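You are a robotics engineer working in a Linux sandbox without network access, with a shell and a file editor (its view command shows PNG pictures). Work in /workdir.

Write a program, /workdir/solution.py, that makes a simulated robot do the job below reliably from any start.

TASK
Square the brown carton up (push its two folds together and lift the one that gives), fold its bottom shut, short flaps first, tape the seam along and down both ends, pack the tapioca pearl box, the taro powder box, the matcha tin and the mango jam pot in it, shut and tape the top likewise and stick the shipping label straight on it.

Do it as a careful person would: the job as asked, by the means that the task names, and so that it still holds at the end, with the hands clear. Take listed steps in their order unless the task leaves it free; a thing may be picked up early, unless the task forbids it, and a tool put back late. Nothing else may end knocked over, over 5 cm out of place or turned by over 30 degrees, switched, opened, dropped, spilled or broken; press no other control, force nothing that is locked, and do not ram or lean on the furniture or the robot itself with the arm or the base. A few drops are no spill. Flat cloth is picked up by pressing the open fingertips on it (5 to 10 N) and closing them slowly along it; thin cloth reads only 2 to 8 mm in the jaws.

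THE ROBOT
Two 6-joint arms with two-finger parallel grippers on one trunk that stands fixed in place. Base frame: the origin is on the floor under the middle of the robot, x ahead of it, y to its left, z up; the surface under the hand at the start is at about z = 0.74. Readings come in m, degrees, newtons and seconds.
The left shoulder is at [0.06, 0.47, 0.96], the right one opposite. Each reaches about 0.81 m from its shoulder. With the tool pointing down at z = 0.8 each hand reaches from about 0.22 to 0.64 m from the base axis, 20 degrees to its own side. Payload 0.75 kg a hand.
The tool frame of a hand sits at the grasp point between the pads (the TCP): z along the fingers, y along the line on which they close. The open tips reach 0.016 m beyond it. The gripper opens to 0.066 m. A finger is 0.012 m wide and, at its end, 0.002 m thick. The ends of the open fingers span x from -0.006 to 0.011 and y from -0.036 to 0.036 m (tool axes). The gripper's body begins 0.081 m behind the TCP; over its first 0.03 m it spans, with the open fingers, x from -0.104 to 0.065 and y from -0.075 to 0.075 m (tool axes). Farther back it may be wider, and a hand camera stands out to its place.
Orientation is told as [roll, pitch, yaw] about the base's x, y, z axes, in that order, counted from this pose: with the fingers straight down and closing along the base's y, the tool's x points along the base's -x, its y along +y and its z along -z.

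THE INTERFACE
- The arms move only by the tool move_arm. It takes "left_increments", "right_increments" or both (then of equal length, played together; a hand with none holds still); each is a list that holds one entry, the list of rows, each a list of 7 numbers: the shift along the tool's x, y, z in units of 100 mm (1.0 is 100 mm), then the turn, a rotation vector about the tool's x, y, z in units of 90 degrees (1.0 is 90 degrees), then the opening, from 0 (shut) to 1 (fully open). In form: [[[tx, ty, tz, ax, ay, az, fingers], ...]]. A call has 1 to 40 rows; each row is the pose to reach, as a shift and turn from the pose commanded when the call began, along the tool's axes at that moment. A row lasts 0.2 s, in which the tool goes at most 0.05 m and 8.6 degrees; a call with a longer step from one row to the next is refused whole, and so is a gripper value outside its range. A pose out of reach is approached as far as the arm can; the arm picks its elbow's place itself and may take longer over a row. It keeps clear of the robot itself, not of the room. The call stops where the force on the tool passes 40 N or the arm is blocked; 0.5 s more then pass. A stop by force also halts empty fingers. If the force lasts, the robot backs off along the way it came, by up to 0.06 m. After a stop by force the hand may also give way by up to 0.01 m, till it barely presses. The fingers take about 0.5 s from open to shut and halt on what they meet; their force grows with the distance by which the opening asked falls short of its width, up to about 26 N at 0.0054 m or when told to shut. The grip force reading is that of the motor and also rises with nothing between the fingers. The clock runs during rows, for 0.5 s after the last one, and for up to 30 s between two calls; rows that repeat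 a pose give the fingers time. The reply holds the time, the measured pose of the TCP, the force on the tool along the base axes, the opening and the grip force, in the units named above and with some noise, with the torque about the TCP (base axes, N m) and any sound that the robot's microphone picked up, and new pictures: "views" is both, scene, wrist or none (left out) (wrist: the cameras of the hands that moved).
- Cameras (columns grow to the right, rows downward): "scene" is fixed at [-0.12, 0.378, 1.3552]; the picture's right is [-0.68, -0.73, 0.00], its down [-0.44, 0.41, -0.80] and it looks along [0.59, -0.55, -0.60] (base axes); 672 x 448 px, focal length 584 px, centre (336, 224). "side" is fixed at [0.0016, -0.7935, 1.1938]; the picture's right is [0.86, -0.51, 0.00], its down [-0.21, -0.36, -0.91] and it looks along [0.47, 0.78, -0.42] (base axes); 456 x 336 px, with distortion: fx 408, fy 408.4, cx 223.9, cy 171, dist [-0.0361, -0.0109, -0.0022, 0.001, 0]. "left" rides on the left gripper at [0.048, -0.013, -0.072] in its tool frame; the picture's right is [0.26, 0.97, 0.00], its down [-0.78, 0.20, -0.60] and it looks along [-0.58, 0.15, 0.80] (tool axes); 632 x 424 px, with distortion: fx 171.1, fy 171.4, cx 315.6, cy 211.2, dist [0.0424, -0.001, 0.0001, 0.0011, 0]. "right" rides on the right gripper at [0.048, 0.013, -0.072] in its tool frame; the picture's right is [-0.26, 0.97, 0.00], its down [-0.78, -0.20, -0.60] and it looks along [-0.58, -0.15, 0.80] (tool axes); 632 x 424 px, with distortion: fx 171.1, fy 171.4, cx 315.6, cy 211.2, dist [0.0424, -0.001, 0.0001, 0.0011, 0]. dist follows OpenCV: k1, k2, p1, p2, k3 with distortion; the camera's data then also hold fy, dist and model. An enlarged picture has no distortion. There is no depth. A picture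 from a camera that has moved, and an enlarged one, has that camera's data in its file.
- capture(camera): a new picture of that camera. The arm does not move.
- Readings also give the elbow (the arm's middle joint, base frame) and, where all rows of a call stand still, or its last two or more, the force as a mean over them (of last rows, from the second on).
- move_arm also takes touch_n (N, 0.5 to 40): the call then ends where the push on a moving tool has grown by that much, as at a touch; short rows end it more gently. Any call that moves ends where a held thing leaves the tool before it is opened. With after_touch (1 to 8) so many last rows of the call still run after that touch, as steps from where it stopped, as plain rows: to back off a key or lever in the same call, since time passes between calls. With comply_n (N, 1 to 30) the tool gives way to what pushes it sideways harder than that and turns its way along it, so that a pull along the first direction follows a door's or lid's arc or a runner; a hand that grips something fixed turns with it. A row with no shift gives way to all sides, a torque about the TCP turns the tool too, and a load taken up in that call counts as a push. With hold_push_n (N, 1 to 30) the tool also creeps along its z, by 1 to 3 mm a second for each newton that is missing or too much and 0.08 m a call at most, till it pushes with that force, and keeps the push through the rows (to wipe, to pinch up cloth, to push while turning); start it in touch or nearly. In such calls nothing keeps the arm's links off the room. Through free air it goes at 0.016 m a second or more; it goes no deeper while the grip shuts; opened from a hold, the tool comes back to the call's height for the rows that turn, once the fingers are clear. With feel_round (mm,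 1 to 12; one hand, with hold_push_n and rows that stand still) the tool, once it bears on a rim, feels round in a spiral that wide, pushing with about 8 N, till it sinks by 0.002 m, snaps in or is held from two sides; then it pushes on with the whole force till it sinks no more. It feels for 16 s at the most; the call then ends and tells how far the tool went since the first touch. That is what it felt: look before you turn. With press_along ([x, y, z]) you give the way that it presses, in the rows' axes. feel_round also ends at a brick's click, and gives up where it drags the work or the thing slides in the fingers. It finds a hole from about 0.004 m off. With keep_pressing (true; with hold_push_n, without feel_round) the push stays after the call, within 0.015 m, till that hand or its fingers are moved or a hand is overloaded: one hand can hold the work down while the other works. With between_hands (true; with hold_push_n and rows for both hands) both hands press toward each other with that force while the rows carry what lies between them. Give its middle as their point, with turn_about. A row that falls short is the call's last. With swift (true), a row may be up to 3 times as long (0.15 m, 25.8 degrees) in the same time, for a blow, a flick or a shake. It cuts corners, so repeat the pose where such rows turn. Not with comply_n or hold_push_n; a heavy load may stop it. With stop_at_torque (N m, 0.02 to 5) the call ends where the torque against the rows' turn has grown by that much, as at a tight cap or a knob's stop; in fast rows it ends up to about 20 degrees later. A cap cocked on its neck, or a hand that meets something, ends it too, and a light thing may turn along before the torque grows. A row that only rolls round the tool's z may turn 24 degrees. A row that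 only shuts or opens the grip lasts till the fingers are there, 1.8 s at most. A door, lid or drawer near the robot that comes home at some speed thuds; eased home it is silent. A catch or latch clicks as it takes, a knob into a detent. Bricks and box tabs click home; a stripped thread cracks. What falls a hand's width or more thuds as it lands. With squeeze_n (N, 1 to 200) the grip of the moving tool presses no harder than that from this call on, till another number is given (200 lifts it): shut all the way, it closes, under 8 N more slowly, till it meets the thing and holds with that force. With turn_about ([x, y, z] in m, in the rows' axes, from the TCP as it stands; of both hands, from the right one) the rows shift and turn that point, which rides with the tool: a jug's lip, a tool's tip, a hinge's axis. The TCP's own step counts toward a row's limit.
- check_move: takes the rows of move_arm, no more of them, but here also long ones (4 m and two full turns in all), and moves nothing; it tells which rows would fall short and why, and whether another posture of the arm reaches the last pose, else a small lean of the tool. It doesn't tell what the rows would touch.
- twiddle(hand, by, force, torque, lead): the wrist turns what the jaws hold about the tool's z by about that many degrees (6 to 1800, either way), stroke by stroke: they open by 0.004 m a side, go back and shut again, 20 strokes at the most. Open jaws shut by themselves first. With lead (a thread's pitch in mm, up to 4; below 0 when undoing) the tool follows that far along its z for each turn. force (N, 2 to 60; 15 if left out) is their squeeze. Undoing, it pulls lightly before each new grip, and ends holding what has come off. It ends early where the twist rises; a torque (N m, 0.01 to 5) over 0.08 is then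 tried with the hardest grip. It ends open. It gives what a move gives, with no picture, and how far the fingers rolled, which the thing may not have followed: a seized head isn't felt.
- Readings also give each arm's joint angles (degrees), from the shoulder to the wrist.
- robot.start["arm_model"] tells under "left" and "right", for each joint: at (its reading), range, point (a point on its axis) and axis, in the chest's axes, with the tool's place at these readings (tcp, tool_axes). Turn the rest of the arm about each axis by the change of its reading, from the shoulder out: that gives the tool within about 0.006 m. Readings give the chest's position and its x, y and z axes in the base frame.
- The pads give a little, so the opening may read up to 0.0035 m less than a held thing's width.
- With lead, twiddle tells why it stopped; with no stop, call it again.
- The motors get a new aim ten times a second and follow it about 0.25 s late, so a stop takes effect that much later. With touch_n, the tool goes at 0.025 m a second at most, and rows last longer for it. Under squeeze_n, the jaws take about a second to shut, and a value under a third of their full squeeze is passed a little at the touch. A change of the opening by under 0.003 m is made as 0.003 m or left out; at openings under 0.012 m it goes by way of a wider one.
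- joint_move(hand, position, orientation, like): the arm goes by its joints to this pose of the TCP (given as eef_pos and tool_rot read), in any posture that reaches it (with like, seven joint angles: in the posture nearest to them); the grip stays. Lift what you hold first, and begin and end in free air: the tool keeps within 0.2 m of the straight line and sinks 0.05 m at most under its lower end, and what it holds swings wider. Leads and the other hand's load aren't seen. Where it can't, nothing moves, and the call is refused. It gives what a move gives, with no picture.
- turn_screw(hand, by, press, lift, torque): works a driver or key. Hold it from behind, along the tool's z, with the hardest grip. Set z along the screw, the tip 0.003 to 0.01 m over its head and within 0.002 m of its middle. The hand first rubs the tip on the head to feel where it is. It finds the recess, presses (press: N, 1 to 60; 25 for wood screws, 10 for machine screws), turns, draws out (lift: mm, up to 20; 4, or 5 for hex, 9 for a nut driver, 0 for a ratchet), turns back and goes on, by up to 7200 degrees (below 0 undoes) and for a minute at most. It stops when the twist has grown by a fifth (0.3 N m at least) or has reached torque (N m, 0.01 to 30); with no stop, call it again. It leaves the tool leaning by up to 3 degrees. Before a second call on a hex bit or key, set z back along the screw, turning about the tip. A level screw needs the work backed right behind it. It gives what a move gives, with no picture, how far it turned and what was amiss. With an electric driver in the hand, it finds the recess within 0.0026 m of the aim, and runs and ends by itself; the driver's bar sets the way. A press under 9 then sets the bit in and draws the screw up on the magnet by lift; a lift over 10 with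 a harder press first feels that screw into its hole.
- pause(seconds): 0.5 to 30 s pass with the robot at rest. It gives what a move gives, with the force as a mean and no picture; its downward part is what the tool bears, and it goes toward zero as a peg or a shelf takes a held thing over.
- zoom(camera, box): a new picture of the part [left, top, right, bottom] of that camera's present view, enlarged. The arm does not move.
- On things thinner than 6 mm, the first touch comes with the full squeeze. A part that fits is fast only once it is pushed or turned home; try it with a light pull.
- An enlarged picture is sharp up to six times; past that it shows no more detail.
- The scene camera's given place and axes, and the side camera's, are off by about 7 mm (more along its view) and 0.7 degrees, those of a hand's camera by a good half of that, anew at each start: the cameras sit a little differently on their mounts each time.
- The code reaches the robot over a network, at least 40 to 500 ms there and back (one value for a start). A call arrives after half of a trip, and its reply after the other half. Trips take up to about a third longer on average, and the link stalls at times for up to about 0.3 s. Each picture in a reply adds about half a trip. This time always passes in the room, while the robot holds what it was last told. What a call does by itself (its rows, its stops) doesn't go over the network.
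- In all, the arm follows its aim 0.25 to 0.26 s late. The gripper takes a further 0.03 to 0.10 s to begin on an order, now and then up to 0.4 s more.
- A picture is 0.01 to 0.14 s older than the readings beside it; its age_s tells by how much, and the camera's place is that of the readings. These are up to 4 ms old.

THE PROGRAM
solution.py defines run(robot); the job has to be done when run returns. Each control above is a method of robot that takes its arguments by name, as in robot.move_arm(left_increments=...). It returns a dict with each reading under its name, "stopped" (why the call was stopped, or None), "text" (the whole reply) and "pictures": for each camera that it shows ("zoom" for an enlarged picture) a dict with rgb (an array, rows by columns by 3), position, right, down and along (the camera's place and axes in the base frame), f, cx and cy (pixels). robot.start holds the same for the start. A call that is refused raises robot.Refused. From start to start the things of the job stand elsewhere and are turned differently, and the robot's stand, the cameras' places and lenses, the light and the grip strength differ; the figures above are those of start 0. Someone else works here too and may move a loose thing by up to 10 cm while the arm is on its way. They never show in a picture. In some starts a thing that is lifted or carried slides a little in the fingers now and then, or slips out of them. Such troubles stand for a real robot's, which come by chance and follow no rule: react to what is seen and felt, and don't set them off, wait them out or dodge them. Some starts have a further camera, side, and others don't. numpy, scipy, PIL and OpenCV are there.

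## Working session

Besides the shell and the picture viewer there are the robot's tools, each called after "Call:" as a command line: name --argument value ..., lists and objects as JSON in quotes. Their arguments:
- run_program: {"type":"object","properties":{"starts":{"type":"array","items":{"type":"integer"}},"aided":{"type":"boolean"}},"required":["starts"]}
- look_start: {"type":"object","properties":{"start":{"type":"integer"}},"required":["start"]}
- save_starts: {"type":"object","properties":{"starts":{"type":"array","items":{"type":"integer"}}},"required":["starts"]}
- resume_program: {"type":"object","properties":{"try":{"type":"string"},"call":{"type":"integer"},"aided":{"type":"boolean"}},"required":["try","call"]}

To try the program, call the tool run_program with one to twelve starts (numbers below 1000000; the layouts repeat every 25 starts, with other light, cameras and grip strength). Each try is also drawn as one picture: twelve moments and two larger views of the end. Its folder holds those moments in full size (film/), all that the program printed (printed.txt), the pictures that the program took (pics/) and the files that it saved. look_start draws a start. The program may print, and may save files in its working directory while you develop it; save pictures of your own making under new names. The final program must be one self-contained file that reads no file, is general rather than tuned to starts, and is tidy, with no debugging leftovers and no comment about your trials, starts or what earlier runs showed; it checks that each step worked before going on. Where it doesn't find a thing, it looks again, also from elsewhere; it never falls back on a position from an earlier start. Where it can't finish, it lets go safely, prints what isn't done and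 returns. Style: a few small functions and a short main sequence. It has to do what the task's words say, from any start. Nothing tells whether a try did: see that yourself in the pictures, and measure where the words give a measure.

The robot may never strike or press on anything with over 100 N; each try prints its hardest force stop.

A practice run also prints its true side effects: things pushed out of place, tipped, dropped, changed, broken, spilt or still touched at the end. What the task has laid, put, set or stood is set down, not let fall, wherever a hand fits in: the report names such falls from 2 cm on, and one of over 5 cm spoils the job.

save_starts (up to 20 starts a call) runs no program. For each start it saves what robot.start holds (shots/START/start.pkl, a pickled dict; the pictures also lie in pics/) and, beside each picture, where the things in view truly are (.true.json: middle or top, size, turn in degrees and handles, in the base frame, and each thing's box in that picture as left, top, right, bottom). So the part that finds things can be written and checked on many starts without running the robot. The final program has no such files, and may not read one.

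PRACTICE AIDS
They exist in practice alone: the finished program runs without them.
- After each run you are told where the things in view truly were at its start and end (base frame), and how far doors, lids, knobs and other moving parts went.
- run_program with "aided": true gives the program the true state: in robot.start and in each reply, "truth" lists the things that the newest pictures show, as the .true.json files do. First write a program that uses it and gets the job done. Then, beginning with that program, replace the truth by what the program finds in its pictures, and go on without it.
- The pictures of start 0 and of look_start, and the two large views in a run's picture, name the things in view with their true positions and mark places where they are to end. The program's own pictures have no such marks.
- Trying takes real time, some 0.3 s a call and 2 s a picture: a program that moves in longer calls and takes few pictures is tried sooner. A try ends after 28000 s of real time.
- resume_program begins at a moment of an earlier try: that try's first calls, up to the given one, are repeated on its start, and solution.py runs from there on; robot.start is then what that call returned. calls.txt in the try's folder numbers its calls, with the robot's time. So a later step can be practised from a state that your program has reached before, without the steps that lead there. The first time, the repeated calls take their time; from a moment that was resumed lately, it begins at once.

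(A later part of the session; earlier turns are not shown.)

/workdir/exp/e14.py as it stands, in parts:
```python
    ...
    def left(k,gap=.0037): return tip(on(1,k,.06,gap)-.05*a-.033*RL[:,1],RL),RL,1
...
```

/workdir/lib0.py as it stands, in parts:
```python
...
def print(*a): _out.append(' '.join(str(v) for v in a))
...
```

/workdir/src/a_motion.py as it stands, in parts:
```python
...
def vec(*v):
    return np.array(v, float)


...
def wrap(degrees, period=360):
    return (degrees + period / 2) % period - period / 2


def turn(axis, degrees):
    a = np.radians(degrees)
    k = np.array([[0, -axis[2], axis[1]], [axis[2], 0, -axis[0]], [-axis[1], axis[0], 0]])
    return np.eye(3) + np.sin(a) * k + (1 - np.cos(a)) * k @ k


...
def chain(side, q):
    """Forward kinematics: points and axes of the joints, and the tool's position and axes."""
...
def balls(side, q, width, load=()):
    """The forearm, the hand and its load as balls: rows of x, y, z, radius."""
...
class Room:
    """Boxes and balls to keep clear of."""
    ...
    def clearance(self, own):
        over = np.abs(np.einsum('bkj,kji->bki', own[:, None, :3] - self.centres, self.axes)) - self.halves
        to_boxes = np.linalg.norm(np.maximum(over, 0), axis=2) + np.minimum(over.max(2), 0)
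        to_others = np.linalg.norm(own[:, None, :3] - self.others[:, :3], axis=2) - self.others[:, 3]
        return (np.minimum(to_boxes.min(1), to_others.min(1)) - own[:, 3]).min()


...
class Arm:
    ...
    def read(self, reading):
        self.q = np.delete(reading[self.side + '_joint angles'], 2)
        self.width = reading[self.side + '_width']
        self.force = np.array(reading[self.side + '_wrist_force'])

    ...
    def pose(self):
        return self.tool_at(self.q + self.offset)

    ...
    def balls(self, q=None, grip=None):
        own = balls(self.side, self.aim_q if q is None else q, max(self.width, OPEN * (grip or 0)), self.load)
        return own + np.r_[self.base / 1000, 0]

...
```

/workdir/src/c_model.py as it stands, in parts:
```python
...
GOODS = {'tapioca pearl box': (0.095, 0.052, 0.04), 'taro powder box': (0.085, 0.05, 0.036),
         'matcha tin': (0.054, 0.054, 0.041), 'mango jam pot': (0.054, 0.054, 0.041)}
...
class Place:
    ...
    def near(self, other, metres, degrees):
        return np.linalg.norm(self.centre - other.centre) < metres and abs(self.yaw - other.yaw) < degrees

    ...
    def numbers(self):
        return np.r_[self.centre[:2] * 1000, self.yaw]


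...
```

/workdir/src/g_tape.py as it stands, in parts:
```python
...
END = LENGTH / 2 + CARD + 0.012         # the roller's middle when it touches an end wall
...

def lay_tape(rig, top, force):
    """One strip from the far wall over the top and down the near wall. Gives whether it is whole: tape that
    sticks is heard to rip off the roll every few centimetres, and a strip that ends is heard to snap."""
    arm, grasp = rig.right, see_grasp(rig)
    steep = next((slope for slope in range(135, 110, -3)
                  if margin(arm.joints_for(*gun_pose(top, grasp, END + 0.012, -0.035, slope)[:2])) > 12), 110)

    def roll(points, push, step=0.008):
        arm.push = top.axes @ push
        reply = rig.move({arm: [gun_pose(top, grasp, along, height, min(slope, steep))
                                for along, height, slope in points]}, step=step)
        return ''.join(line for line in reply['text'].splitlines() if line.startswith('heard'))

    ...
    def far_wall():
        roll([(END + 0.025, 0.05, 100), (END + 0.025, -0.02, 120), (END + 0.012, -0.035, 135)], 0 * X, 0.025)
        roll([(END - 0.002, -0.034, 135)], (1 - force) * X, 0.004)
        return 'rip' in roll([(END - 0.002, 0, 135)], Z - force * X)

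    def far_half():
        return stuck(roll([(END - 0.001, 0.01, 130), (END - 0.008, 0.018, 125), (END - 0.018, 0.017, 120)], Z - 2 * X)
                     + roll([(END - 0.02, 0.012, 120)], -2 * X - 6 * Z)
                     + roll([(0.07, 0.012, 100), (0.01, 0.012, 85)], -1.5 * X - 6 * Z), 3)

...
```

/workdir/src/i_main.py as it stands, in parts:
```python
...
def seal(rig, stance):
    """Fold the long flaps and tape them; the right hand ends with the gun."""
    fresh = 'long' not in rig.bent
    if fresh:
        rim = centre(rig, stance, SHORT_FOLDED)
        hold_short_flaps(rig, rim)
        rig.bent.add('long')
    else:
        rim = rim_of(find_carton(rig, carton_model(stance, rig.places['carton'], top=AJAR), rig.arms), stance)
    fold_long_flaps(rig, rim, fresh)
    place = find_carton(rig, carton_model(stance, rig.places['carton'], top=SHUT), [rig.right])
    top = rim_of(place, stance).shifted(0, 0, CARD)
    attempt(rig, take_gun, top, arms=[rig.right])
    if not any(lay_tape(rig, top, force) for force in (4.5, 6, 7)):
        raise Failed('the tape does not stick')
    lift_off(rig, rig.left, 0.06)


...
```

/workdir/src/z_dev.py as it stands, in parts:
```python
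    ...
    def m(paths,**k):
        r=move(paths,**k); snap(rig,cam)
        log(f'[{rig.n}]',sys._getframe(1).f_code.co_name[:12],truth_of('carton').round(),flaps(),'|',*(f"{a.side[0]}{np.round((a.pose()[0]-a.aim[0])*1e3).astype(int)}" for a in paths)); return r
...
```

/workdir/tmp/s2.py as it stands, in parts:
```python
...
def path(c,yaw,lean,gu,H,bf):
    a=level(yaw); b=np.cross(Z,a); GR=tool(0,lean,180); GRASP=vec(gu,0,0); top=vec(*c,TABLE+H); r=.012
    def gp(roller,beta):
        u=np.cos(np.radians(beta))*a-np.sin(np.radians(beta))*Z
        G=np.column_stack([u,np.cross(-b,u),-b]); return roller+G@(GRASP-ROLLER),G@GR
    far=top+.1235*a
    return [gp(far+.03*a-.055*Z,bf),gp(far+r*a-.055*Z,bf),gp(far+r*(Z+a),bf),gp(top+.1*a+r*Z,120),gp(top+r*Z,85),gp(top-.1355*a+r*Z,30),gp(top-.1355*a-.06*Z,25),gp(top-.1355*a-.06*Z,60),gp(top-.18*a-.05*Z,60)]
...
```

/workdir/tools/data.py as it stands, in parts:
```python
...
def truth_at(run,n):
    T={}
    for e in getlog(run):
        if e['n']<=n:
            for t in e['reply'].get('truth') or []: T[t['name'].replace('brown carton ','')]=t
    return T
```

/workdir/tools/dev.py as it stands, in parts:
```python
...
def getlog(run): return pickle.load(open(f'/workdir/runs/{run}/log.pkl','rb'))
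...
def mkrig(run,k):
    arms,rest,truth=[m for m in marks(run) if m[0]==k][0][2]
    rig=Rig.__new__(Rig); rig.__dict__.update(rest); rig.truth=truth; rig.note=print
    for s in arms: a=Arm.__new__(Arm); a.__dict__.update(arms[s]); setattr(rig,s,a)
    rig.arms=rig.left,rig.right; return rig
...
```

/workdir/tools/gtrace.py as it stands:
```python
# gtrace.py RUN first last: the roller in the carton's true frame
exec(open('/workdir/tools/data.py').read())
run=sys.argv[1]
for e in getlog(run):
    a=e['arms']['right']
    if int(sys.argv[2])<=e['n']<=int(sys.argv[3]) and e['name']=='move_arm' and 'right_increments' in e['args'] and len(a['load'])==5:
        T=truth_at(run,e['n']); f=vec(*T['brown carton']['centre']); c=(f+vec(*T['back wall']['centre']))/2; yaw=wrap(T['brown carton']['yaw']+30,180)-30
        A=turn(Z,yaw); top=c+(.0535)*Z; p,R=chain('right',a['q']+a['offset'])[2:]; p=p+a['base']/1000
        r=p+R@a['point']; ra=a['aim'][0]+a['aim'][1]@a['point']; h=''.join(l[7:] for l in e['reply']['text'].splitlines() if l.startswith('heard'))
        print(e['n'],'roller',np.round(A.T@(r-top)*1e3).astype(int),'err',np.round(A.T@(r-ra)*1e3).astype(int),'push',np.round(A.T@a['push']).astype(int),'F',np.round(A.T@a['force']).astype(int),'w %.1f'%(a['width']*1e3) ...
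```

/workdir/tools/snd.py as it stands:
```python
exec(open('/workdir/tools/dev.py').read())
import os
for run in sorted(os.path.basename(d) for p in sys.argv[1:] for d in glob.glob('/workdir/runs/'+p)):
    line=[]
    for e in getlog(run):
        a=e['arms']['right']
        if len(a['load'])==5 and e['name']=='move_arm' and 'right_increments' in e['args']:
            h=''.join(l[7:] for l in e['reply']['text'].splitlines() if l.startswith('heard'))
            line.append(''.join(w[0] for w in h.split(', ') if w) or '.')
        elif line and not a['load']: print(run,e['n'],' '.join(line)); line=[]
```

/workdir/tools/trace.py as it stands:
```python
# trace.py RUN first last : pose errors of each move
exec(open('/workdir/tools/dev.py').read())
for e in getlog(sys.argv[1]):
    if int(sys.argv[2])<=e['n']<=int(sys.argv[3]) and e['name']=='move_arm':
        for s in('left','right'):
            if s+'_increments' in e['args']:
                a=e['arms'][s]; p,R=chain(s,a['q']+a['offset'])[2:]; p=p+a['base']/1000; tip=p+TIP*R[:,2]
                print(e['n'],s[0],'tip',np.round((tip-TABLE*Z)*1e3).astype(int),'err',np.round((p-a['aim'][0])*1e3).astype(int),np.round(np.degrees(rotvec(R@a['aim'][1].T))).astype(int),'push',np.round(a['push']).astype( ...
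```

```bash
cd /workdir && cat > tmp/edge.py <<'E'
exec(open('/workdir/tools/data.py').read())
import os
for d in sorted(sum((glob.glob('/workdir/runs/'+p) for p in sys.argv[1:]),[])):
    run=os.path.basename(d); rows=[]
    for e in getlog(run):
        a=e['arms']['right']
        if e['name']=='move_arm' and 'right_increments' in e['args'] and len(a['load'])==5:
            T=truth_at(run,e['n']); f=vec(*T['brown carton']['centre']); c=(f+vec(*T['back wall']['centre']))/2; yaw=wrap(T['brown carton']['yaw']+30,180)-30
            A=turn(Z,yaw); top=c+(.0535)*Z; p,R=chain('right',a['q']+a['offset'])[2:]; p=p+a['base']/1000
            r=p+R@a['point']; ra=a['aim'][0]+a['aim'][1]@a['point']; h=''.join(w.strip()[0] for l in e['reply']['text'].splitlines() if l.startswith('heard') for w in l[7:].split(','))
            rows.append((e['n'],np.round(A.T@(r-top)*1e3).astype(int),np.round(A.T@(r-ra)*1e3).astype(int),np.round(A.T@a['push']).astype(int),h,e['reply']['right_grasp_force'],yaw,a['q'],c))
    for k,r in enumerate(rows):
        if tuple(r[3][[0,2]])==(-2,-6) and r[1][0]>90 and rows[k-1][3][2]==1:
            print(run[4:].ljust(8),r[0],'g%.0f'%r[5],'z%.2f'%r[8][2],'yaw%.0f'%r[6],*(f"({x[1][0]},{x[1][2]})e({x[2][0]},{x[2][2]}){x[4]}".ljust(20) for x in rows[k-2:k+2]),'y',r[1][1],'q',r[7].round().astype(int))
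E
python3 tmp/edge.py '101_*' '102_*'
```

```text
start0   242 g26 z0.88 yaw-37 (128,-3)e(-1,-3)r    (103,16)e(-9,-1)     (106,10)e(-3,-3)r    (-2,13)e(-6,0)rrrr   y -2 q [  4  24  64  42  88 -41]
start0   616 g26 z0.79 yaw-38 (127,1)e(-2,-1)r     (102,20)e(-11,1)     (105,12)e(-6,-2)r    (0,15)e(-4,1)rrrr    y -3 q [  4  24  78  40  80 -51]
start1   240 g33 z0.88 yaw-36 (133,-6)e(1,-6)r     (104,16)e(-12,-1)    (107,10)e(-7,-3)r    (0,12)e(-8,-1)rrrr   y -3 q [  3  17  78  52  77 -47]
start1   605 g33 z0.79 yaw-35 (133,-1)e(1,-3)r     (103,20)e(-13,1)     (108,12)e(-6,-2)r    (1,13)e(-8,-1)rrrr   y -6 q [  2  21  87  55  70 -60]
start15  278 g33 z0.88 yaw-36 (137,-4)e(1,-4)r     (110,16)e(-10,-1)r   (111,11)e(-6,-2)     (8,15)e(-4,2)rrrrr   y 2 q [  3  26  58  47  93 -38]
start15  590 g33 z0.79 yaw-37 (137,-1)e(1,-3)r     (109,17)e(-11,-2)r   (112,11)e(-5,-3)     (9,15)e(-4,1)rrr     y -3 q [  2  24  79  48  80 -51]
start5   242 g22 z0.88 yaw-35 (129,1)e(-3,0)r      (106,17)e(-10,-1)r   (109,10)e(-5,-3)r    (4,14)e(-4,1)rrrr    y -8 q [  4  28  56  48  92 -35]
start5   554 g22 z0.79 yaw-37 (128,1)e(-4,-1)r     (106,18)e(-10,-1)r   (108,11)e(-6,-3)     (5,14)e(-4,0)rrrr    y -11 q [  2  24  78  48  79 -47]
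start8   292 g32 z0.88 yaw-35 (133,-3)e(0,-3)r     (105,17)e(-12,0)r    (107,10)e(-7,-3)r    (3,15)e(-6,2)rrr     y -3 q [  3  19  76  50  78 -46]
start8   643 g33 z0.79 yaw-36 (132,-2)e(-1,-4)r    (104,17)e(-13,-2)r   (109,10)e(-6,-4)     (3,14)e(-7,0)rrrr    y -5 q [  3  22  88  53  70 -58]
start10  261 g34 z0.88 yaw-36 (139,-4)e(1,-3)r     (109,16)e(-11,0)r    (111,10)e(-7,-1)     (4,14)e(-8,2)rrrr    y 12 q [  1  21  72  54  83 -43]
start10  639 g33 z0.79 yaw-37 (135,-3)e(1,-4)r     (105,19)e(-13,0)r    (109,13)e(-7,-1)     (2,15)e(-8,1)rrrr    y 6 q [  1  19  92  58  70 -57]
start11  244 g33 z0.88 yaw-35 (135,-4)e(1,-5)r     (106,17)e(-11,-1)    (110,10)e(-6,-3)r    (3,12)e(-7,-1)rrrr   y -1 q [  4  21  70  48  82 -41]
start11  558 g33 z0.79 yaw-36 (133,3)e(0,1)r       (105,20)e(-12,1)     (110,12)e(-4,-2)r    (2,14)e(-7,0)rrrr    y -4 q [  3  21  84  48  74 -52]
start12  261 g31 z0.88 yaw-36 (140,-2)e(0,-2)r     (115,17)e(-9,0)      (115,12)e(-6,-1)r    (11,16)e(-5,3)rrrr   y -2 q [  3  25  60  47  92 -38]
start12  639 g31 z0.79 yaw-37 (139,0)e(0,-2)r      (113,19)e(-10,0)r    (116,12)e(-4,-2)     (10,16)e(-4,2)rrrr   y -6 q [  2  22  80  49  79 -50]
start17  247 g23 z0.88 yaw-36 (135,-2)e(-3,-2)r    (122,17)e(1,1)r      (131,10)e(11,-2)     (7,7)e(-8,-5)s       y 6 q [  4  24  63  40  88 -38]
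start17  256 g23 z0.88 yaw-37 (130,-1)e(-9,0)r     (123,18)e(0,1)r      (133,10)e(12,-2)     (7,6)e(-8,-6)s       y 12 q [  3  19  74  48  79 -44]
start17  353 g23 z0.88 yaw-37 (135,-3)e(-3,-3)r    (111,16)e(-10,-1)    (114,11)e(-5,-2)r    (7,13)e(-6,0)rrrr    y 4 q [  5  22  67  41  87 -36]
start17  702 g24 z0.79 yaw-37 (131,1)e(-5,-1)r     (110,18)e(-11,-1)r   (113,11)e(-6,-3)     (7,14)e(-6,0)rrrr    y 2 q [  4  22  82  43  76 -49]
start3   253 g26 z0.88 yaw-36 (134,0)e(0,0)r       (108,17)e(-10,0)     (111,11)e(-4,-2)r    (4,14)e(-6,1)rrrr    y 6 q [  3  27  58  44  93 -33]
start3   629 g26 z0.79 yaw-38 (132,-1)e(-1,-3)r    (106,20)e(-11,1)     (111,11)e(-5,-3)r    (4,15)e(-6,1)rrrr    y 2 q [  2  23  80  46  80 -46]
start6   241 g20 z0.88 yaw-35 (130,-4)e(-4,-4)r    (118,18)e(0,1)r      (126,10)e(10,-3)     (6,14)e(-5,1)srr     y -8 q [  4  23  63  43  88 -41]
start6   250 g20 z0.88 yaw-35 (125,-1)e(-9,-1)r    (118,18)e(1,0)       (120,0)e(4,-13)r     (5,7)e(-9,-6)rs      y -10 q [  5  24  64  42  87 -43]
start6   259 g20 z0.88 yaw-37 (125,2)e(-13,1)r     (121,15)e(-1,-3)     (121,-1)e(1,-14)     (25,17)e(9,4)r       y 2 q [  2  17  79  53  76 -52]
start6   357 g20 z0.88 yaw-37 (130,-3)e(-3,-3)r    (118,18)e(2,0)r      (125,12)e(10,-1)     (5,14)e(-4,1)s       y -6 q [  3  19  69  43  86 -42]
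start6   366 g20 z0.88 yaw-37 (124,1)e(-9,0)r      (116,20)e(-1,2)r     (126,10)e(11,-3)     (3,8)e(-7,-5)s       y -7 q [  2  16  76  47  79 -46]
start6   476 g20 z0.88 yaw-37 (129,-3)e(-3,-4)r    (118,18)e(1,0)r      (127,10)e(12,-3)     (3,8)e(-7,-5)s       y -7 q [  3  19  70  43  84 -42]
start6   485 g20 z0.88 yaw-37 (125,2)e(-8,1)r      (115,21)e(-2,3)r     (128,9)e(12,-4)      (2,7)e(-8,-6)s       y -7 q [  2  14  82  52  73 -50]
start7   256 g30 z0.88 yaw-37 (140,-4)e(0,-5)r     (113,17)e(-11,-1)    (116,10)e(-6,-3)r    (10,13)e(-6,0)rrrr   y 4 q [  2  22  68  48  88 -40]
start7   554 g30 z0.79 yaw-37 (139,-1)e(0,-3)r     (113,19)e(-10,0)     (115,12)e(-6,-2)r    (11,15)e(-5,1)rrrrr  y 3 q [  2  22  83  49  78 -52]
start9   244 g25 z0.88 yaw-35 (132,4)e(-1,3)r      (107,16)e(-11,-2)    (109,10)e(-6,-3)r    (5,14)e(-5,1)rrrr    y 5 q [  5  27  59  43  92 -37]
start9   655 g25 z0.79 yaw-36 (131,1)e(-1,-1)r     (106,19)e(-11,0)r    (109,12)e(-6,-2)     (4,14)e(-5,0)rrrr    y 1 q [  4  24  79  44  79 -49]
```

```bash
cd /workdir && python3 - <<'E'
def sub(f,a,b,n=1):
    s=open(f).read(); assert s.count(a)>=1,(f,a); open(f,'w').write(s.replace(a,b,n))
sub('src/g_tape.py','''        roll([(END + 0.025, 0.05, 100), (END + 0.025, -0.02, 120), (END + 0.012, -0.035, 135)], 0 * X, 0.025)
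        roll([(END - 0.002, -0.034, 135)], (1 - force) * X, 0.004)
        return 'rip' in roll([(END - 0.002, 0, 135)], Z - force * X)
''','''        roll([(END + 0.025, 0.05, 100), (END + 0.025, -0.02, 120)], 0 * X, 0.025)
        for push in (4.5, 6, 7):
            roll([(END + 0.012, -0.035, 135)], 0 * X, 0.025)
            roll([(END - 0.002, -0.034, 135)], (1 - push) * X, 0.004)
            if 'rip' in roll([(END - 0.002, 0, 135)], Z - push * X):
                return True
        return False
''')
sub('src/g_tape.py','''roll([(END - 0.001, 0.01, 130), (END - 0.008, 0.018, 125), (END - 0.018, 0.017, 120)], Z - 2 * X)''','''roll([(END - 0.001, 0.012, 130), (END - 0.005, 0.03, 125), (END - 0.018, 0.028, 120)], Z - 2 * X)''')
sub('src/g_tape.py','def lay_tape(rig, top, force):','def lay_tape(rig, top):')
sub('src/i_main.py','any(lay_tape(rig, top, force) for force in (4.5, 6, 7))','any(lay_tape(rig, top) for _ in range(2))')
E
cat tools/res.sh; tools/res.sh 102_start6 6 7; python3 tools/trace.py 102_start9 428 436; awk '/^== 10/,/^== 11/' runs/102_start9/out.txt | cut -c1-100 | sed -n 12,26p
```

```text
#!/bin/bash
# res.sh RUN K [LAST]: build a solution that resumes at step K; prints the call number
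cd /workdir; echo "def main(rig): resume(rig,'$1',$2); steps(rig,$2,${3:-99})" > exp/res.py; tools/mk.sh exp/res.py
python3 - <<E
import pickle,sys,types
m=sys.modules['devplace']=types.ModuleType('devplace'); m.Place=type('Place',(),{})
print('call',[n for k,n,_ in pickle.load(open('runs/$1/marks.pkl','rb')) if k==$2])
E
call [184]
429 r tip [ 361 -419  304] err [-3  0 -1] [-1  0  0] push [0 0 0] F [ 2  0 -1] w 65.6
430 l tip [500 167  92] err [ 2 -1  2] [0 0 0] push [0 0 0] F [-1  1  2] w 65.6
433 l tip [497 169  76] err [-1 -1  6] [ 1  0 -1] push [0 0 0] F [-15  11  16] w 63.6
434 l tip [498 169  76] err [-1 -1 56] [ 1  0 -1] push [0 0 0] F [-8  5  7] w 64.3
435 r tip [ 359 -419  307] err [-2 -1  3] [ 0 -1  0] push [0 0 0] F [3 1 1] w 65.6
436 r tip [ 352 -423  368] err [-2 -1  5] [ 0 -1  0] push [0 0 0] F [ 0  0 -2] w 65.6
[378] matcha 491 169 -5 sh 1.00 e 1 5 -5  
[378] RETRY the matcha tin is not where it was
[428] carton 351 -196 -26 91 sh 0.93 e 1 4 -1  
[432] matcha 490 169 6 sh 1.00 e 0 5 6  
[434] STOP stopped in row 3 (left hand): the force on the tool passed its limit at 55 N (the reading
[434] RETRY an arm was stopped
[486] carton 351 -196 -26 92 sh 0.98 e 1 4 -1  
[490] matcha 491 169 9 sh 1.00 e 1 5 9  
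[501] matcha 317 13 -8 sh 0.95 e 1 3 -8  
[505] matcha 317 12 -11 sh 0.91 e 1 2 -11  
[517] agrees [ 320.1 -141.   -29.2] share 1.00
[523] carton 351 -196 -26 92 sh 0.95 e 1 5 -1  
[527] mango  379 185 -5 sh 1.00 e 0 4 -4  
[538] mango  320 15 1 sh 1.00 e 1 4 1  
[542] mango  320 14 2 sh 0.91 e 1 3 2  
```

```bash
cd /workdir && cat > tmp/c9.py <<'E'
exec(open('/workdir/tools/data.py').read())
rig=mkrig('102_start9',10)
for n in (430,433,434,491,492):
    e=[e for e in getlog('102_start9') if e['n']==n][0]; a=e['arms']['left']; rig.left.__dict__.update(a)
    p,R=rig.left.pose(); own=rig.left.balls(a['q']+a['offset'],1)
    cl=[(round(1e3*Room(b).clearance(own)),k) for k,b in rig.things.items()]
    k=np.argmin([Room(rig.things['label']).clearance(b[None]) for b in own])
    print(n,p.round(3),'z',R[:,2].round(2),'x',R[:,0].round(2),cl,'ball',k,own[k].round(3),a['force'],e['reply']['left_ft_torque'])
print(rig.places['label'].numbers())
T=truth_at('102_start9',433); print({k:(t['centre'],t.get('size')) for k,t in T.items() if 'flap' not in k and 'wall' not in k})
E
python3 tmp/c9.py; ls runs/102_start9/pics | grep png | awk -F_ '$1>=440 && $1<=475' | tr '\n' ' '
```

```text
430 [0.492 0.167 0.846] z [ 0.5  -0.03 -0.86] x [-0.86  0.05 -0.51] [(180, 'carton'), (146, 'tapioca pearl box'), (90, 'taro powder box'), (60, 'matcha tin'), (82, 'mango jam pot'), (16, 'label'), (666, 'tape gun')] ball 7 [0.495 0.132 0.838 0.007] [-1.2  1.3  1.9] [0.09, 0.06, 0.06]
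433 [0.489 0.168 0.83 ] z [ 0.5   0.06 -0.86] x [-0.86 -0.07 -0.5 ] [(174, 'carton'), (131, 'tapioca pearl box'), (75, 'taro powder box'), (48, 'matcha tin'), (67, 'mango jam pot'), (-1, 'label'), (656, 'tape gun')] ball 7 [0.497 0.134 0.821 0.007] [-14.7  11.1  15.5] [-0.41, 0.08, -0.38]
434 [0.49  0.168 0.83 ] z [ 0.51  0.06 -0.86] x [-0.86 -0.07 -0.51] [(175, 'carton'), (131, 'tapioca pearl box'), (76, 'taro powder box'), (49, 'matcha tin'), (67, 'mango jam pot'), (0, 'label'), (657, 'tape gun')] ball 7 [0.498 0.134 0.822 0.007] [-7.5  4.9  6.7] [-0.25, 0.0, -0.23]
491 [0.489 0.167 0.825] z [ 0.5  -0.06 -0.87] x [-0.86  0.09 -0.5 ] [(181, 'carton'), (133, 'tapioca pearl box'), (75, 'taro powder box'), (40, 'matcha tin'), (62, 'mango jam pot'), (1, 'label'), (665, 'tape gun')] ball 7 [0.49  0.132 0.817 0.007] [ 1.2 -0.6  2.1] [0.08, 0.07, 0.06]
492 [0.489 0.168 0.774] z [ 0.49 -0.06 -0.87] x [-0.86  0.1  -0.5 ] [(182, 'carton'), (112, 'tapioca pearl box'), (38, 'taro powder box'), (9, 'matcha tin'), (11, 'mango jam pot'), (16, 'label'), (660, 'tape gun')] ball 9 [0.463 0.122 0.81  0.02 ] [-0.9  0.1  2.4] [0.06, 0.06, 0.09]
[554.811 145.198   0.281]
443_left.png 446_left.png 450_left.png 453_left.png 457_left.png 461_right.png 464_right.png 468_right.png 472_right.png Traceback (most recent call last):
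  File "/workdir/tmp/c9.py", line 10, in <module>
    T=truth_at('102_start9',433); print({k:(t['centre'],t.get('size')) for k,t in T.items() if 'flap' not in k and 'wall' not in k})
                                            ~^^^^^^^^^^
KeyError: 'centre'
```

Call:
resume_program --try "102_start6" --call 184 --aided true

```text
start 6: the program ran to its end; ended at 675 s after 79 calls; force stops 0; side effects: none; picture: runs/103_start6/film.png
truly, at the start (base frame, m): brown carton middle [0.424, -0.096, 0.742], turned -90.0 degrees; tapioca pearl box middle [0.343, 0.208, 0.76], turned 73.0 degrees; brown carton inside top [0.379, -0.096, 0.828], turned -90.0 degrees; taro powder box middle [0.399, 0.312, 0.758], turned -16.0 degrees; matcha tin middle [0.543, 0.244, 0.76], turned 76.0 degrees; mango jam pot middle [0.462, 0.106, 0.76], turned 127.0 degrees; shipping label middle [0.666, 0.119, 0.815], turned -112.0 degrees; brown carton left bottom flap middle [0.334, -0.061, 0.749], turned to 0.0 degrees (shut 90.0, open 0.0); brown carton front bottom flap middle [0.33, -0.096, 0.742], turned to 0.0 degrees (shut 90.0, open 0.0); brown carton left wall middle [0.423, -0.061, 0.749], turned to 2.0 degrees (shut 90.0, open 0.0); brown carton back bottom flap middle [0.33, -0.266, 0.752], turned to 0.0 degrees (shut 90.0, open 0.0); brown carton right bottom flap middle [0.334, -0.301, 0.745], turned to -0.0 degrees (shut 90.0, open 0.0); brown carton back wall middle [0.424, -0.266, 0.752], turned to 178.0 degrees (shut 90.0, open 0.0); brown carton left top flap middle [0.513, -0.06, 0.749], turned to 0.0 degrees (shut 90.0, open 0.0); brown carton right wall middle [0.424, -0.301, 0.745], turned to 2.0 degrees (shut 90.0, open 0.0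); brown carton front top flap middle [0.517, -0.095, 0.742], turned to 0.0 degrees (shut 90.0, open 0.0)
truly, at the end (base frame, m): brown carton middle [0.397, -0.091, 0.876], turned 145.0 degrees; tapioca pearl box middle [0.343, 0.208, 0.76], turned 73.0 degrees; brown carton inside top [0.347, -0.162, 0.921], turned 145.0 degrees; taro powder box middle [0.399, 0.312, 0.758], turned -16.0 degrees; matcha tin middle [0.543, 0.244, 0.76], turned 76.0 degrees; mango jam pot middle [0.462, 0.106, 0.76], turned 127.0 degrees; shipping label middle [0.666, 0.119, 0.815], turned -112.0 degrees; brown carton front bottom flap middle [0.372, -0.127, 0.927], turned to 90.3 degrees (shut 90.0, open 0.0); red tape gun middle [0.464, -0.626, 0.769], turned 0.0 degrees; brown carton right bottom flap middle [0.281, -0.117, 0.923], turned to 90.2 degrees (shut 90.0, open 0.0); brown carton left bottom flap middle [0.411, -0.206, 0.923], turned to 90.1 degrees (shut 90.0, open 0.0); brown carton back bottom flap middle [0.32, -0.197, 0.927], turned to 90.2 degrees (shut 90.0, open 0.0); brown carton right wall middle [0.246, -0.092, 0.876], turned to 89.0 degrees (shut 90.0, open 0.0); brown carton left wall middle [0.446, -0.232, 0.876], turned to 89.0 degrees (shut 90.0, open 0.0); brown carton back wall middle [0.295, -0.232, 0.876], turned to 91.0 degrees (shut 90.0, open 0.0); brown carton front top flap middle [0.396, -0.092, 0.783], turned to 1.2 degrees (shut 90.0, open 0.0)
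truly, parts that move: brown carton left bottom flap turns from 90 (shut) to 0 (open) degrees: 0 at the start, 0 to 141.7 on the way, 90.1 at the end; brown carton front bottom flap turns from 90 (shut) to 0 (open) degrees: 0 at the start, -8.4 to 90.3 on the way, 90.3 at the end; brown carton left wall turns from 90 (shut) to 0 (open) degrees: 2 at the start, 2 to 135 on the way, 89 at the end; brown carton back bottom flap turns from 90 (shut) to 0 (open) degrees: 0 at the start, -4.4 to 90.3 on the way, 90.2 at the end; brown carton right bottom flap turns from 90 (shut) to 0 (open) degrees: -0 at the start, -0.8 to 141.9 on the way, 90.2 at the end; brown carton back wall turns from 90 (shut) to 0 (open) degrees: 178 at the start, 45 to 178 on the way, 91 at the end; brown carton left top flap turns from 90 (shut) to 0 (open) degrees: 0 at the start, 0 to 0 on the way, 0 at the end; brown carton right wall turns from 90 (shut) to 0 (open) degrees: 2 at the start, 2 to 135 on the way, 89 at the end
```

```bash
cd /workdir && python3 tmp/edge.py '103_*'; python3 tools/snd.py '103_*'; python3 tools/gtrace.py 103_start6 237 258 | cut -c1-120; grep -h 'agrees' runs/102_*/out.txt | awk 'NF<9' | grep -v '\. *[0-9]* *share' | head -0; for d in runs/102_start{17,3,7,9,10,11,12}; do awk '/^== 14/,/^== end/' $d/out.txt | grep agrees | awk '{printf "%s ",$NF}'; grep -h astride $d/out.txt | awk '{printf "a%s ",$NF}';  grep -h trail $d/out.txt | awk '{printf "%s ",$NF}'; echo; done
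```

```text
start6   242 g20 z0.88 yaw-35 (131,-2)e(-2,-2)r    (106,26)e(-11,-2)    (109,9)e(-5,-4)r     (4,15)e(-6,2)rrrr    y -5 q [  5  24  63  43  89 -39]
103_start6 259 . . . . r r . r rrrr rrrr . r r . r . s . . .
237 roller [161  -8 -21] err [ 1 -2 -2] push [0 0 0] F [-7 -4 -6] w 21.8 g 20.1 C [ 346 -162] -35.0 
238 roller [149  -8 -36] err [ 2 -3 -2] push [0 0 0] F [-8 -5 -5] w 21.8 g 20.1 C [ 346 -162] -35.0 
239 roller [135  -6 -38] err [ 2 -2 -4] push [-3  0  0] F [14  6 -4] w 22.1 g 19.8 C [ 345 -162] -35.0 rip
240 roller [131  -9  -2] err [-2 -4 -2] push [-4  0  1] F [ 5  0 -8] w 22.6 g 20.3 C [ 345 -162] -35.0 rip
241 roller [106  -3  26] err [-11   1  -2] push [-2  0  1] F [ 6  6 -2] w 22.4 g 20.1 C [ 345 -162] -35.0 
242 roller [109  -5   9] err [-5  0 -4] push [-2  0 -6] F [6 5 4] w 22.1 g 20.1 C [ 346 -162] -35.0 rip
243 roller [ 4 -3 15] err [-6  1  2] push [-1  0 -6] F [2 3 7] w 22.1 g 20.2 C [ 346 -162] -35.0 rip, rip, rip, rip
247 roller [-128   -5    7] err [-2 -1 -6] push [ 0  0 -5] F [ 4 -3 -2] w 22.6 g 19.8 C [ 346 -162] -35.0 rip, rip, rip,
248 roller [-144   -6    2] err [-2 -2 -7] push [ 0  0 -1] F [ 5 -4 -4] w 21.8 g 20.3 C [ 346 -162] -35.0 
249 roller [-137   -6  -13] err [-6 -2 -8] push [0 0 0] F [-7  4 -4] w 21.8 g 19.9 C [ 346 -162] -35.0 rip
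250 roller [-125   -6  -10] err [ 3 -2 -5] push [5 0 0] F [-10   4  -5] w 23.4 g 19.5 C [ 346 -162] -35.0 rip
251 roller [-125   -6  -10] err [ 3 -2 -5] push [5 0 0] F [-10   4  -5] w 23.4 g 19.5 C [ 346 -162] -35.0 
252 roller [-125   -6  -40] err [ 3 -2 -2] push [ 5  0 -1] F [-5  1 -2] w 23.4 g 20.5 C [ 346 -162] -35.0 rip
253 roller [-162   -6   -3] err [-1 -2 -4] push [0 0 0] F [-3  2 -6] w 23.1 g 19.7 C [ 346 -162] -35.0 
254 roller [-163   -5  116] err [-2 -1 -5] push [0 0 0] F [-1  1 -6] w 23.1 g 19.9 C [ 346 -162] -35.0 snap
256 roller [186  51  61] err [-313  331  148] push [0 0 0] F [ 0  0 -2] w 21.8 g 19.2 C [ 346 -162] -35.0 
257 roller [ 497 -282  -92] err [-2 -2 -5] push [0 0 0] F [ 1  0 -2] w 21.8 g 19.9 C [ 346 -162] -35.0 
258 roller [ 496 -279 -169] err [-3  0 -2] push [0 0 0] F [-1 -1  0] w 21.8 g 20.4 C [ 346 -162] -35.0 
0.00 0.00 0.18 0.90 a2.5 a2.1 a1.6 4.8 2.5 6.1 4.9 6.1 3.8 5.9 4.1 
0.00 0.00 0.18 0.91 a4.0 a2.1 3.6 3.1 7.9 6.0 4.8 4.2 4.6 2.8 
0.00 0.00 0.17 0.82 a2.2 a1.6 4.4 3.1 6.5 5.8 3.8 3.1 6.8 5.8 
0.00 0.00 0.15 0.78 a2.6 a2.4 5.6 6.0 7.1 5.2 4.8 3.2 4.1 3.0 
0.00 0.00 0.18 0.84 a3.8 a3.1 8.1 7.0 6.9 6.3 6.8 6.7 4.8 4.1 
0.00 0.00 0.19 0.93 a3.8 a2.4 4.6 4.6 7.0 6.5 2.4 1.7 4.4 4.1 
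0.00 0.00 0.18 0.89 a3.3 a3.3 5.0 4.6 5.9 5.8 5.4 5.0 7.2 5.3 
```

```bash
cd /workdir && python3 - <<'E'
import cv2,numpy as np,glob
ims=[]
for s in (3,7,9,10):
    fs=sorted(glob.glob(f'/workdir/runs/102_start{s}/pics/*left.png'))[-3]
    ims.append(cv2.resize(cv2.imread(fs),None,fx=.55,fy=.55))
cv2.imwrite('/workdir/tmp/m.png',np.hstack(ims))
E
cat src/b_camera.py
```

```text
# ---------------------------------------------------------------- cameras

PIXEL = 1 / 171                         # radians
CELL = 0.004
AREA = (0.16, 0.76), (-0.78, 0.5)       # the part of the table on which things may be
ARM_ERRORS = {'base': vec(5, 2.5, 2.5), 'offset': vec(1, 0.5, 0.5, 3, 2, 3), 'mount': vec(3, 3, 4, 0.4, 0.4, 0.4)}
COLOURS = {                             # log red/green, log blue/green and log green, against the table's
    'black': ((0.11, 0.1, -1.6), (0.15, 0.15, 0.35)),
    'table': ((0, 0, -0.15), (0.05, 0.055, 0.45)),
    'card': ((0.33, -0.21, -0.3), (0.06, 0.07, 0.55)),
    'slate': ((0.07, 0.17, -0.7), (0.05, 0.06, 0.3)),
    'white': ((0.13, 0.09, 0.3), (0.045, 0.05, 0.4)),
    'cream': ((0.17, -0.01, 0.3), (0.045, 0.045, 0.45)),
    'purple': ((0.22, 0.33, 0), (0.08, 0.09, 0.6)),
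    'green': ((-0.18, -0.5, -0.5), (0.12, 0.2, 0.6)),
    'orange': ((0.53, -0.7, -0.3), (0.09, 0.25, 0.6)),
    'red': ((1.1, 0.03, -0.9), (0.25, 0.15, 0.6)),
}


def project(cam, points):
    d = np.asarray(points) - cam['position']
    depth = np.maximum(d @ cam['along'], 1e-3)
    x, y = d @ cam['right'] / depth, d @ cam['down'] / depth
    if 'dist' in cam:
        k1, k2, p1, p2, _ = cam['dist']
        r2 = np.minimum(x * x + y * y, 8)
        scale = 1 + k1 * r2 + k2 * r2 * r2
        x, y = (x * scale + 2 * p1 * x * y + p2 * (r2 + 2 * x * x),
                y * scale + p1 * (r2 + 2 * y * y) + 2 * p2 * x * y)
    return np.stack([cam['f'] * x + cam['cx'], cam.get('fy', cam['f']) * y + cam['cy']], -1)


class View:
    """A picture from a hand's camera, with each pixel sorted by its colour."""

    def __init__(self, arm, picture):
        self.arm, self.q, self.cam = arm, arm.q, dict(picture)
        pos, rot = chain(arm.side, arm.q)[2:]
        self.seat = rot.T @ (picture['position'] - pos)
        self.seat_axes = rot.T @ np.column_stack([picture[key] for key in ('right', 'down', 'along')])
        self.locate()
        self.rgb = picture['rgb'].astype(np.float32)
        r, g, b = np.log(cv2.GaussianBlur(self.rgb, (0, 0), 0.7) + 3).transpose(2, 0, 1)
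        self.tones = np.dstack([r - g, b - g, g])
        if arm.table is None:
            tones = self.sample(self.tones, grid((0.27, 0.6), (-0.55, 0.3), TABLE)).reshape(-1, 3)
            tones = tones[tones[:, 2] > np.log(60)]
            green = tones[:, 0] + tones[:, 1] / 2
            arm.table = np.median(tones[green < np.percentile(green, 35)], axis=0)
        self.tones -= arm.table
        misfit = [np.square((self.tones - np.float32(mean)) / np.float32(spread)) @ np.ones(3, np.float32)
                  for mean, spread in COLOURS.values()]
        self.colours = np.argmin(misfit, axis=0).astype(np.uint8)
        self.colours[np.min(misfit, axis=0) > 16] = len(COLOURS)

    def locate(self):
        pos, rot = self.arm.tool_at(self.q + self.arm.offset)
        self.eye = pos + rot @ (self.seat + self.arm.mount[:3] / 1000)
        self.axes = rot @ rotmat(np.radians(self.arm.mount[3:])) @ self.seat_axes
        self.cam.update(zip(('position', 'right', 'down', 'along'), (self.eye, *self.axes.T)))

    def sample(self, image, points, how=cv2.INTER_NEAREST):
        """The image at these points (rows by columns by 3). What is out of sight is black, like the robot."""
        return cv2.remap(image, project(self.cam, points).astype(np.float32), None, how)

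    def weight(self, points):
        """Near views count for more."""
        return (0.4 / np.linalg.norm(points - self.eye, axis=-1)) ** 4


def palette(names):
    return np.array([name in names.split() for name in [*COLOURS, 'other']])


def grid(xs, ys, z):
    return np.dstack(np.broadcast_arrays(np.arange(*xs, CELL)[:, None], np.arange(*ys, CELL), z))


def hits(eye, points, boxes):
    """For the rays from the eye through the points, whether they meet each of the boxes."""
    centres, axes, halves = boxes
    start = np.einsum('kj,kji->ki', eye - centres, axes)
    way = np.tensordot(points - eye, axes, (-1, 1)) + 1e-12
    middle, half = -start / way, halves / np.abs(way)
    return (middle + half).min(-1) > np.maximum((middle - half).max(-1), 0)


class Model:
    """What a thing looks like. build(numbers) gives its parts: boxes, their colours and the colours round them.
    The numbers are millimetres and degrees; spread tells how far off they may be."""

    def __init__(self, build, numbers, spread, spacing=0.012):
        self.build, self.numbers, self.spread = build, np.array(numbers, float), np.array(spread, float)
        parts = build(self.numbers)
        self.owner = np.repeat(range(len(parts)), [len(part[0]) for part in parts])
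        self.inside, self.outside = (np.array([palette(part[k]) for part in parts]) for k in (1, 2))
        counts = (2 * self.boxes(self.numbers)[2] / spacing + 0.5).astype(int)
        self.marks = np.array([(k, axis, *np.roll(((2 * t + 1) / count - 1, u, v), axis))
                               for (k, axis), count in np.ndenumerate(counts)
                               for t in range(count) for u in (-1, 1) for v in (-1, 1)])
        self.box, self.axis = self.marks[:, :2].T.astype(int)
        self.part = self.owner[self.box]

    def boxes(self, numbers):
        return [np.array(column) for column in zip(*(b for part in self.build(numbers) for b in part[0]))]

    def edges(self, numbers):
        """Marks on the boxes' edges, and the edges' directions."""
        centres, axes, halves = (column[self.box] for column in self.boxes(numbers))
        return (centres + np.einsum('kij,kj->ki', axes, halves * self.marks[:, 2:]),
                axes[np.arange(len(axes)), :, self.axis])


def seek(views, model, yaws):
    """Try the model at every place on the table and keep the one at which its rims show their colours best."""
    here = np.r_[0, 0, 0, model.numbers[3:]]
    (points, ways), (centres, axes, halves) = model.edges(here), model.boxes(here)
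    out = np.cross(ways, Z)
    out *= np.sign(((points - centres[model.box]) * out).sum(1))[:, None]
    covered = np.abs(np.einsum('pkj,kji->pki', (points + 0.004 * out)[:, None] - centres, axes)) < halves + 1e-4
    rim = (np.abs(ways[:, 2]) < 0.1) & ~(covered.all(2) & (model.owner == model.part[:, None])).any(1)
    levels = np.round(points[:, 2] / 0.008)
    layers = []
    for part, height in set(zip(model.part[rim], levels[rim])):
        own = rim & (model.part == part) & (levels == height)
        cells = grid(*AREA, points[own, 2].mean())
        seen = np.array([view.sample(view.colours, cells) for view in views])
        weights = (seen > 0) * np.array([view.weight(cells) for view in views])
        for colours, shift in ((model.inside[part], -0.003), (model.outside[part], 0.005)):
            share = (colours[seen] * weights).sum(0) / (weights.sum(0) + 0.5)
            layers.append((share.astype(np.float32), (points + shift * out)[own],
                           own.sum() / (rim & (model.part == part)).sum(), part * 2 + (shift > 0)))
    best, size = (-1,), int(np.linalg.norm(points[:, :2], axis=1).max() / CELL) + 4
    for yaw in yaws:
        totals = np.zeros((2 * len(model.inside), *share.shape))
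        for share, spots, weight, k in layers:
            kernel = np.zeros((2 * size + 1,) * 2, np.float32)
            np.add.at(kernel, tuple(np.round(turn(Z, yaw)[:2] @ spots.T / CELL).astype(int) + size), weight / len(spots))
            totals[k] += cv2.filter2D(share, -1, kernel, borderType=cv2.BORDER_CONSTANT)
        merit = np.exp(np.log(totals + 0.05).mean(0))
        best = max(best, (merit.max(), *grid(*AREA, 0)[np.unravel_index(merit.argmax(), merit.shape)][:2] * 1000, yaw))
    model.numbers[:3] = best[1:]
    return best[0]


def outline(view, model, reach):
    """Seek the model's outline within so many pixels. Gives the marks found, for each the plane through the
    eye in which it was seen, and how many marks were in sight."""
    boxes, (points, ways) = model.boxes(model.numbers), model.edges(model.numbers)
    rays = points - view.eye
    across = np.cross(rays, ways)
    across *= PIXEL * np.linalg.norm(rays, axis=1)[:, None] / np.linalg.norm(across, axis=1)[:, None]
    across *= np.sign(((points - boxes[0][model.box]) * across).sum(1))[:, None]
    marks = np.arange(len(points))
    for shift in (0.05, 1.5, 3, -1.5):
        met = hits(view.eye, (points + shift * across)[marks], boxes) & (model.owner == model.part[marks, None])
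        marks = marks[met.any(1) == (shift < 0)]
    if not len(marks):
        return marks, np.zeros((0, 3)), 0
    steps = np.arange(-reach - 3, reach + 3.1, 0.5)
    line = points[marks, None] + across[marks, None] * steps[:, None]
    seen = view.sample(view.colours, line)
    inner, outer = (uniform_filter1d(colours[model.part[marks, None], seen] * 1.0, 4)
                    for colours in (model.inside, model.outside))
    merit = inner[:, 2:-10] * outer[:, 11:-1]
    rows, k = np.arange(len(marks)), np.argmax(gaussian_filter1d(merit, 1) - 0.3 * np.abs(steps[6:-6]) / reach, 1)
    rgb = view.sample(view.rgb, line, cv2.INTER_LINEAR)[rows[:, None], k[:, None] + np.arange(13)]
    start, end = rgb[:, :3].mean(1, keepdims=True), rgb[:, -3:].mean(1, keepdims=True)
    contrast = start - end              # mostly one of hue, since a thing's rim is often shaded
    contrast -= 0.9 * start * (contrast * start).sum(2, keepdims=True) / ((start ** 2).sum(2, keepdims=True) + 1)
    share = np.clip(((rgb - end) * contrast).sum(2) / (((start - end) * contrast).sum(2) + 1), -0.2, 1.2)
    shift = steps[k + 6] + (share[:, 2:-2].sum(1) - 4.5) / 2
    planes = np.cross(rays[marks] + across[marks] * shift[:, None], ways[marks]) @ view.axes
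    good = merit[rows, k] > 0.5
    return marks[good], planes[good] / np.linalg.norm(planes[good], axis=1)[:, None], (good | (seen > 0).all(1)).sum()


def fit(views, model, reaches=(8, 4, 2, 2), arms=()):
    """Bring the model's outline onto the pictures; the errors of these arms are found along with it.
    Notes the share of the outline that agrees, and the doubt left in each number."""
    owners = [(model, 'numbers', model.numbers, model.spread)]
    owners += [(arm, key, 0 * spread, spread) for arm in arms for key, spread in ARM_ERRORS.items()]
    guess, spread = (np.concatenate([owner[k] for owner in owners]) for k in (2, 3))

    def misfit(x):
        for (owner, key, *_), part in zip(owners, np.split(x, np.cumsum([len(o[2]) for o in owners]))):
            setattr(owner, key, part)
        for view in views if arms else ():
            view.locate()
        points = model.edges(model.numbers)[0]
        rays = np.vstack([(points[m] - view.eye) @ view.axes for view, m in zip(views, marks)])
        return (rays * np.vstack(planes)).sum(1) / np.linalg.norm(rays, axis=1) / PIXEL

    x = np.concatenate([getattr(owner, key) for owner, key, *_ in owners])
    for reach in reaches:
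        marks, planes, counts = zip(*(outline(view, model, reach) for view in views))
        slopes = np.array([misfit(x + 0.01 * step) for step in np.eye(len(x))])
        errors = misfit(x)
        slopes, change = (slopes - errors).T / 0.01, np.zeros(len(x))
        for scale in np.geomspace(reach, reach / 5, 8):
            weighted = slopes.T / (1 + ((errors + slopes @ change) / scale) ** 2) / (reach / 2) ** 2
            doubt = np.linalg.inv(weighted @ slopes + np.diag(spread ** -2.0))
            change = doubt @ ((guess - x) / spread ** 2 - weighted @ errors)
        x = x + change
        agree = np.split(np.abs(misfit(x)) < 1, np.cumsum([len(m) for m in marks])[:-1])
    model.found = marks, planes
    weights = np.array([view.weight(model.boxes(model.numbers)[0].mean(0)) for view in views])
    model.share = weights @ [a.sum() for a in agree] / (weights @ counts + 1)
    model.doubt = np.sqrt(np.diag(doubt))[:len(model.numbers)]
```

View /workdir/tmp/m.png

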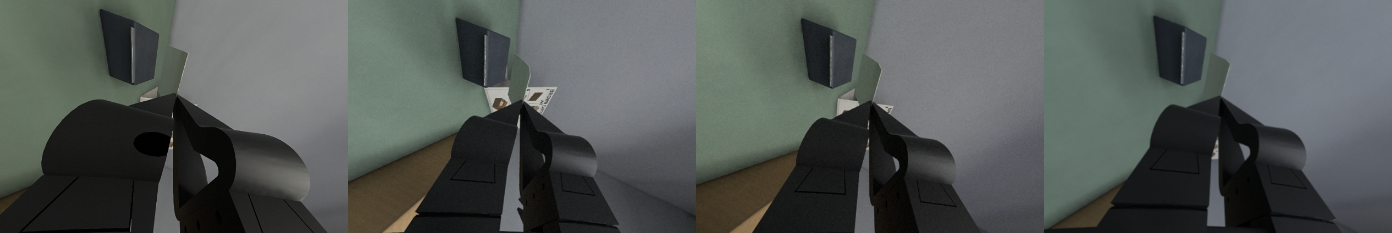

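```bash
cd /workdir && cat > tmp/slip.py <<'E'
exec(open('/workdir/tools/data.py').read())
import os
for d in sorted(sum((glob.glob('/workdir/runs/'+p) for p in sys.argv[1:]),[])):
    run=os.path.basename(d)
    try: L=getlog(run)
    except Exception: continue
    for k,e in enumerate(L):
        if 'left the tool' in (e['reply'].get('stopped') or ''):
            side='left' if 'left hand' in e['reply']['stopped'] else 'right'
            print(run,e['n'],side)
            for x in L[k-3:k+3]:
                T={t['name']:t for t in x['reply'].get('truth') or []}; r=x['reply']
                p=np.array(r[side+'_eef_pos']); near=sorted((np.linalg.norm(np.array(t['centre'])[:2]-p[:2]),n) for n,t in T.items() if n in GOODS)
                t=T[near[0][1]] if near else {}
                print('   ',x['n'],r['clock'],p,r[side+'_width'],near and near[0][1][:6],t.get('centre'),t.get('yaw'),t.get('tilt'))
E
python3 tmp/slip.py '09[68]_*' '10[12]_*'
```

```text
096_start14 358 left
    355 878.6 [0.415 0.123 0.768] 0.066 taro p [0.416, 0.121, 0.758] 164.0 0
    356 880.3 [0.415 0.124 0.768] 0.0483 taro p [0.416, 0.122, 0.758] 164.0 0
    357 881.9 [0.415 0.123 0.838] 0.0483 taro p [0.417, 0.122, 0.828] 164.0 0
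    358 884.3 [0.312 0.037 0.883] 0.0 taro p [0.328, 0.057, 0.758] 128.0 0
    359 885.3 [0.312 0.036 0.883] 0.0131 taro p [0.328, 0.057, 0.758] 128.0 0
    360 887.1 [0.313 0.036 0.954] 0.0131 taro p [0.328, 0.057, 0.758] 128.0 0
098_start0 471 right
    468 1074.8 [ 0.465 -0.029  0.83 ] 0.0661 tapioc [0.466, -0.036, 0.76] 1.0 0
    469 1076.5 [ 0.463 -0.029  0.776] 0.0661 tapioc [0.466, -0.036, 0.76] 1.0 0
    470 1078.0 [ 0.463 -0.029  0.776] 0.0516 tapioc [0.466, -0.038, 0.76] 1.0 0
    471 1080.1 [ 0.464 -0.026  0.848] 0.0 tapioc [0.468, -0.036, 0.76] 4.0 0
    472 1080.9 [ 0.464 -0.026  0.848] 0.0 tapioc [0.468, -0.036, 0.76] 4.0 0
    473 1082.3 [ 0.464 -0.026  0.847] 0.0 tapioc [0.468, -0.036, 0.76] 4.0 0
098_start0 827 right
    824 1858.5 [ 0.145 -0.026  1.155] 0.0217 matcha [0.302, -0.102, 0.768] 159.0 0
    825 1867.7 [ 0.455 -0.437  0.964] 0.0217 taro p [0.346, -0.24, 0.765] 144.0 0
    826 1870.5 [ 0.429 -0.576  0.872] 0.0217 taro p [0.346, -0.24, 0.765] 144.0 0
    827 1872.7 [ 0.43  -0.575  0.817] 0.0 taro p [0.346, -0.24, 0.765] 144.0 0
    828 1873.6 [ 0.43  -0.575  0.817] 0.0 taro p [0.346, -0.24, 0.765] 144.0 0
    829 1875.0 [ 0.43  -0.575  0.817] 0.0 taro p [0.346, -0.24, 0.765] 144.0 0
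101_start0 323 left
    320 735.5 [0.343 0.182 0.77 ] 0.0655 tapioc [0.348, 0.185, 0.76] 176.0 0
    321 737.1 [0.343 0.182 0.769] 0.0516 tapioc [0.348, 0.185, 0.76] 176.0 0
    322 738.5 [0.344 0.182 0.842] 0.0528 tapioc [0.339, 0.184, 0.777] 173.0 19
    323 739.0 [0.345 0.182 0.844] 0.0 tapioc [0.329, 0.184, 0.76] 167.0 0
    324 739.9 [0.345 0.181 0.844] 0.0 tapioc [0.329, 0.184, 0.76] 167.0 0
    325 741.5 [0.345 0.181 0.844] 0.0 tapioc [0.329, 0.184, 0.76] 167.0 0
102_start12 342 left
    339 849.0 [0.291 0.275 0.77 ] 0.066 tapioc [0.291, 0.268, 0.76] 91.0 0
    340 850.7 [0.291 0.275 0.769] 0.0515 tapioc [0.289, 0.268, 0.76] 91.0 0
    341 852.1 [0.293 0.275 0.842] 0.0515 tapioc [0.29, 0.267, 0.833] 90.0 0
    342 855.0 [0.328 0.218 0.859] 0.0 tapioc [0.308, 0.23, 0.76] 53.0 0
    343 856.2 [0.328 0.218 0.859] 0.0 tapioc [0.308, 0.23, 0.76] 53.0 0
    344 858.1 [0.328 0.218 0.859] 0.0 tapioc [0.308, 0.23, 0.76] 53.0 0
102_start3 370 left
    367 861.1 [0.41  0.244 0.768] 0.0655 taro p [0.411, 0.244, 0.758] 79.0 0
    368 862.9 [0.41  0.244 0.767] 0.0486 taro p [0.41, 0.244, 0.758] 79.0 0
    369 864.5 [0.41  0.245 0.84 ] 0.0413 taro p [0.408, 0.248, 0.758] 79.0 0
    370 865.1 [0.41  0.243 0.842] 0.0 taro p [0.408, 0.248, 0.758] 79.0 0
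    371 866.0 [0.409 0.242 0.842] 0.0 taro p [0.408, 0.248, 0.758] 79.0 0
    372 867.7 [0.409 0.242 0.842] 0.0 taro p [0.408, 0.248, 0.758] 79.0 0
```

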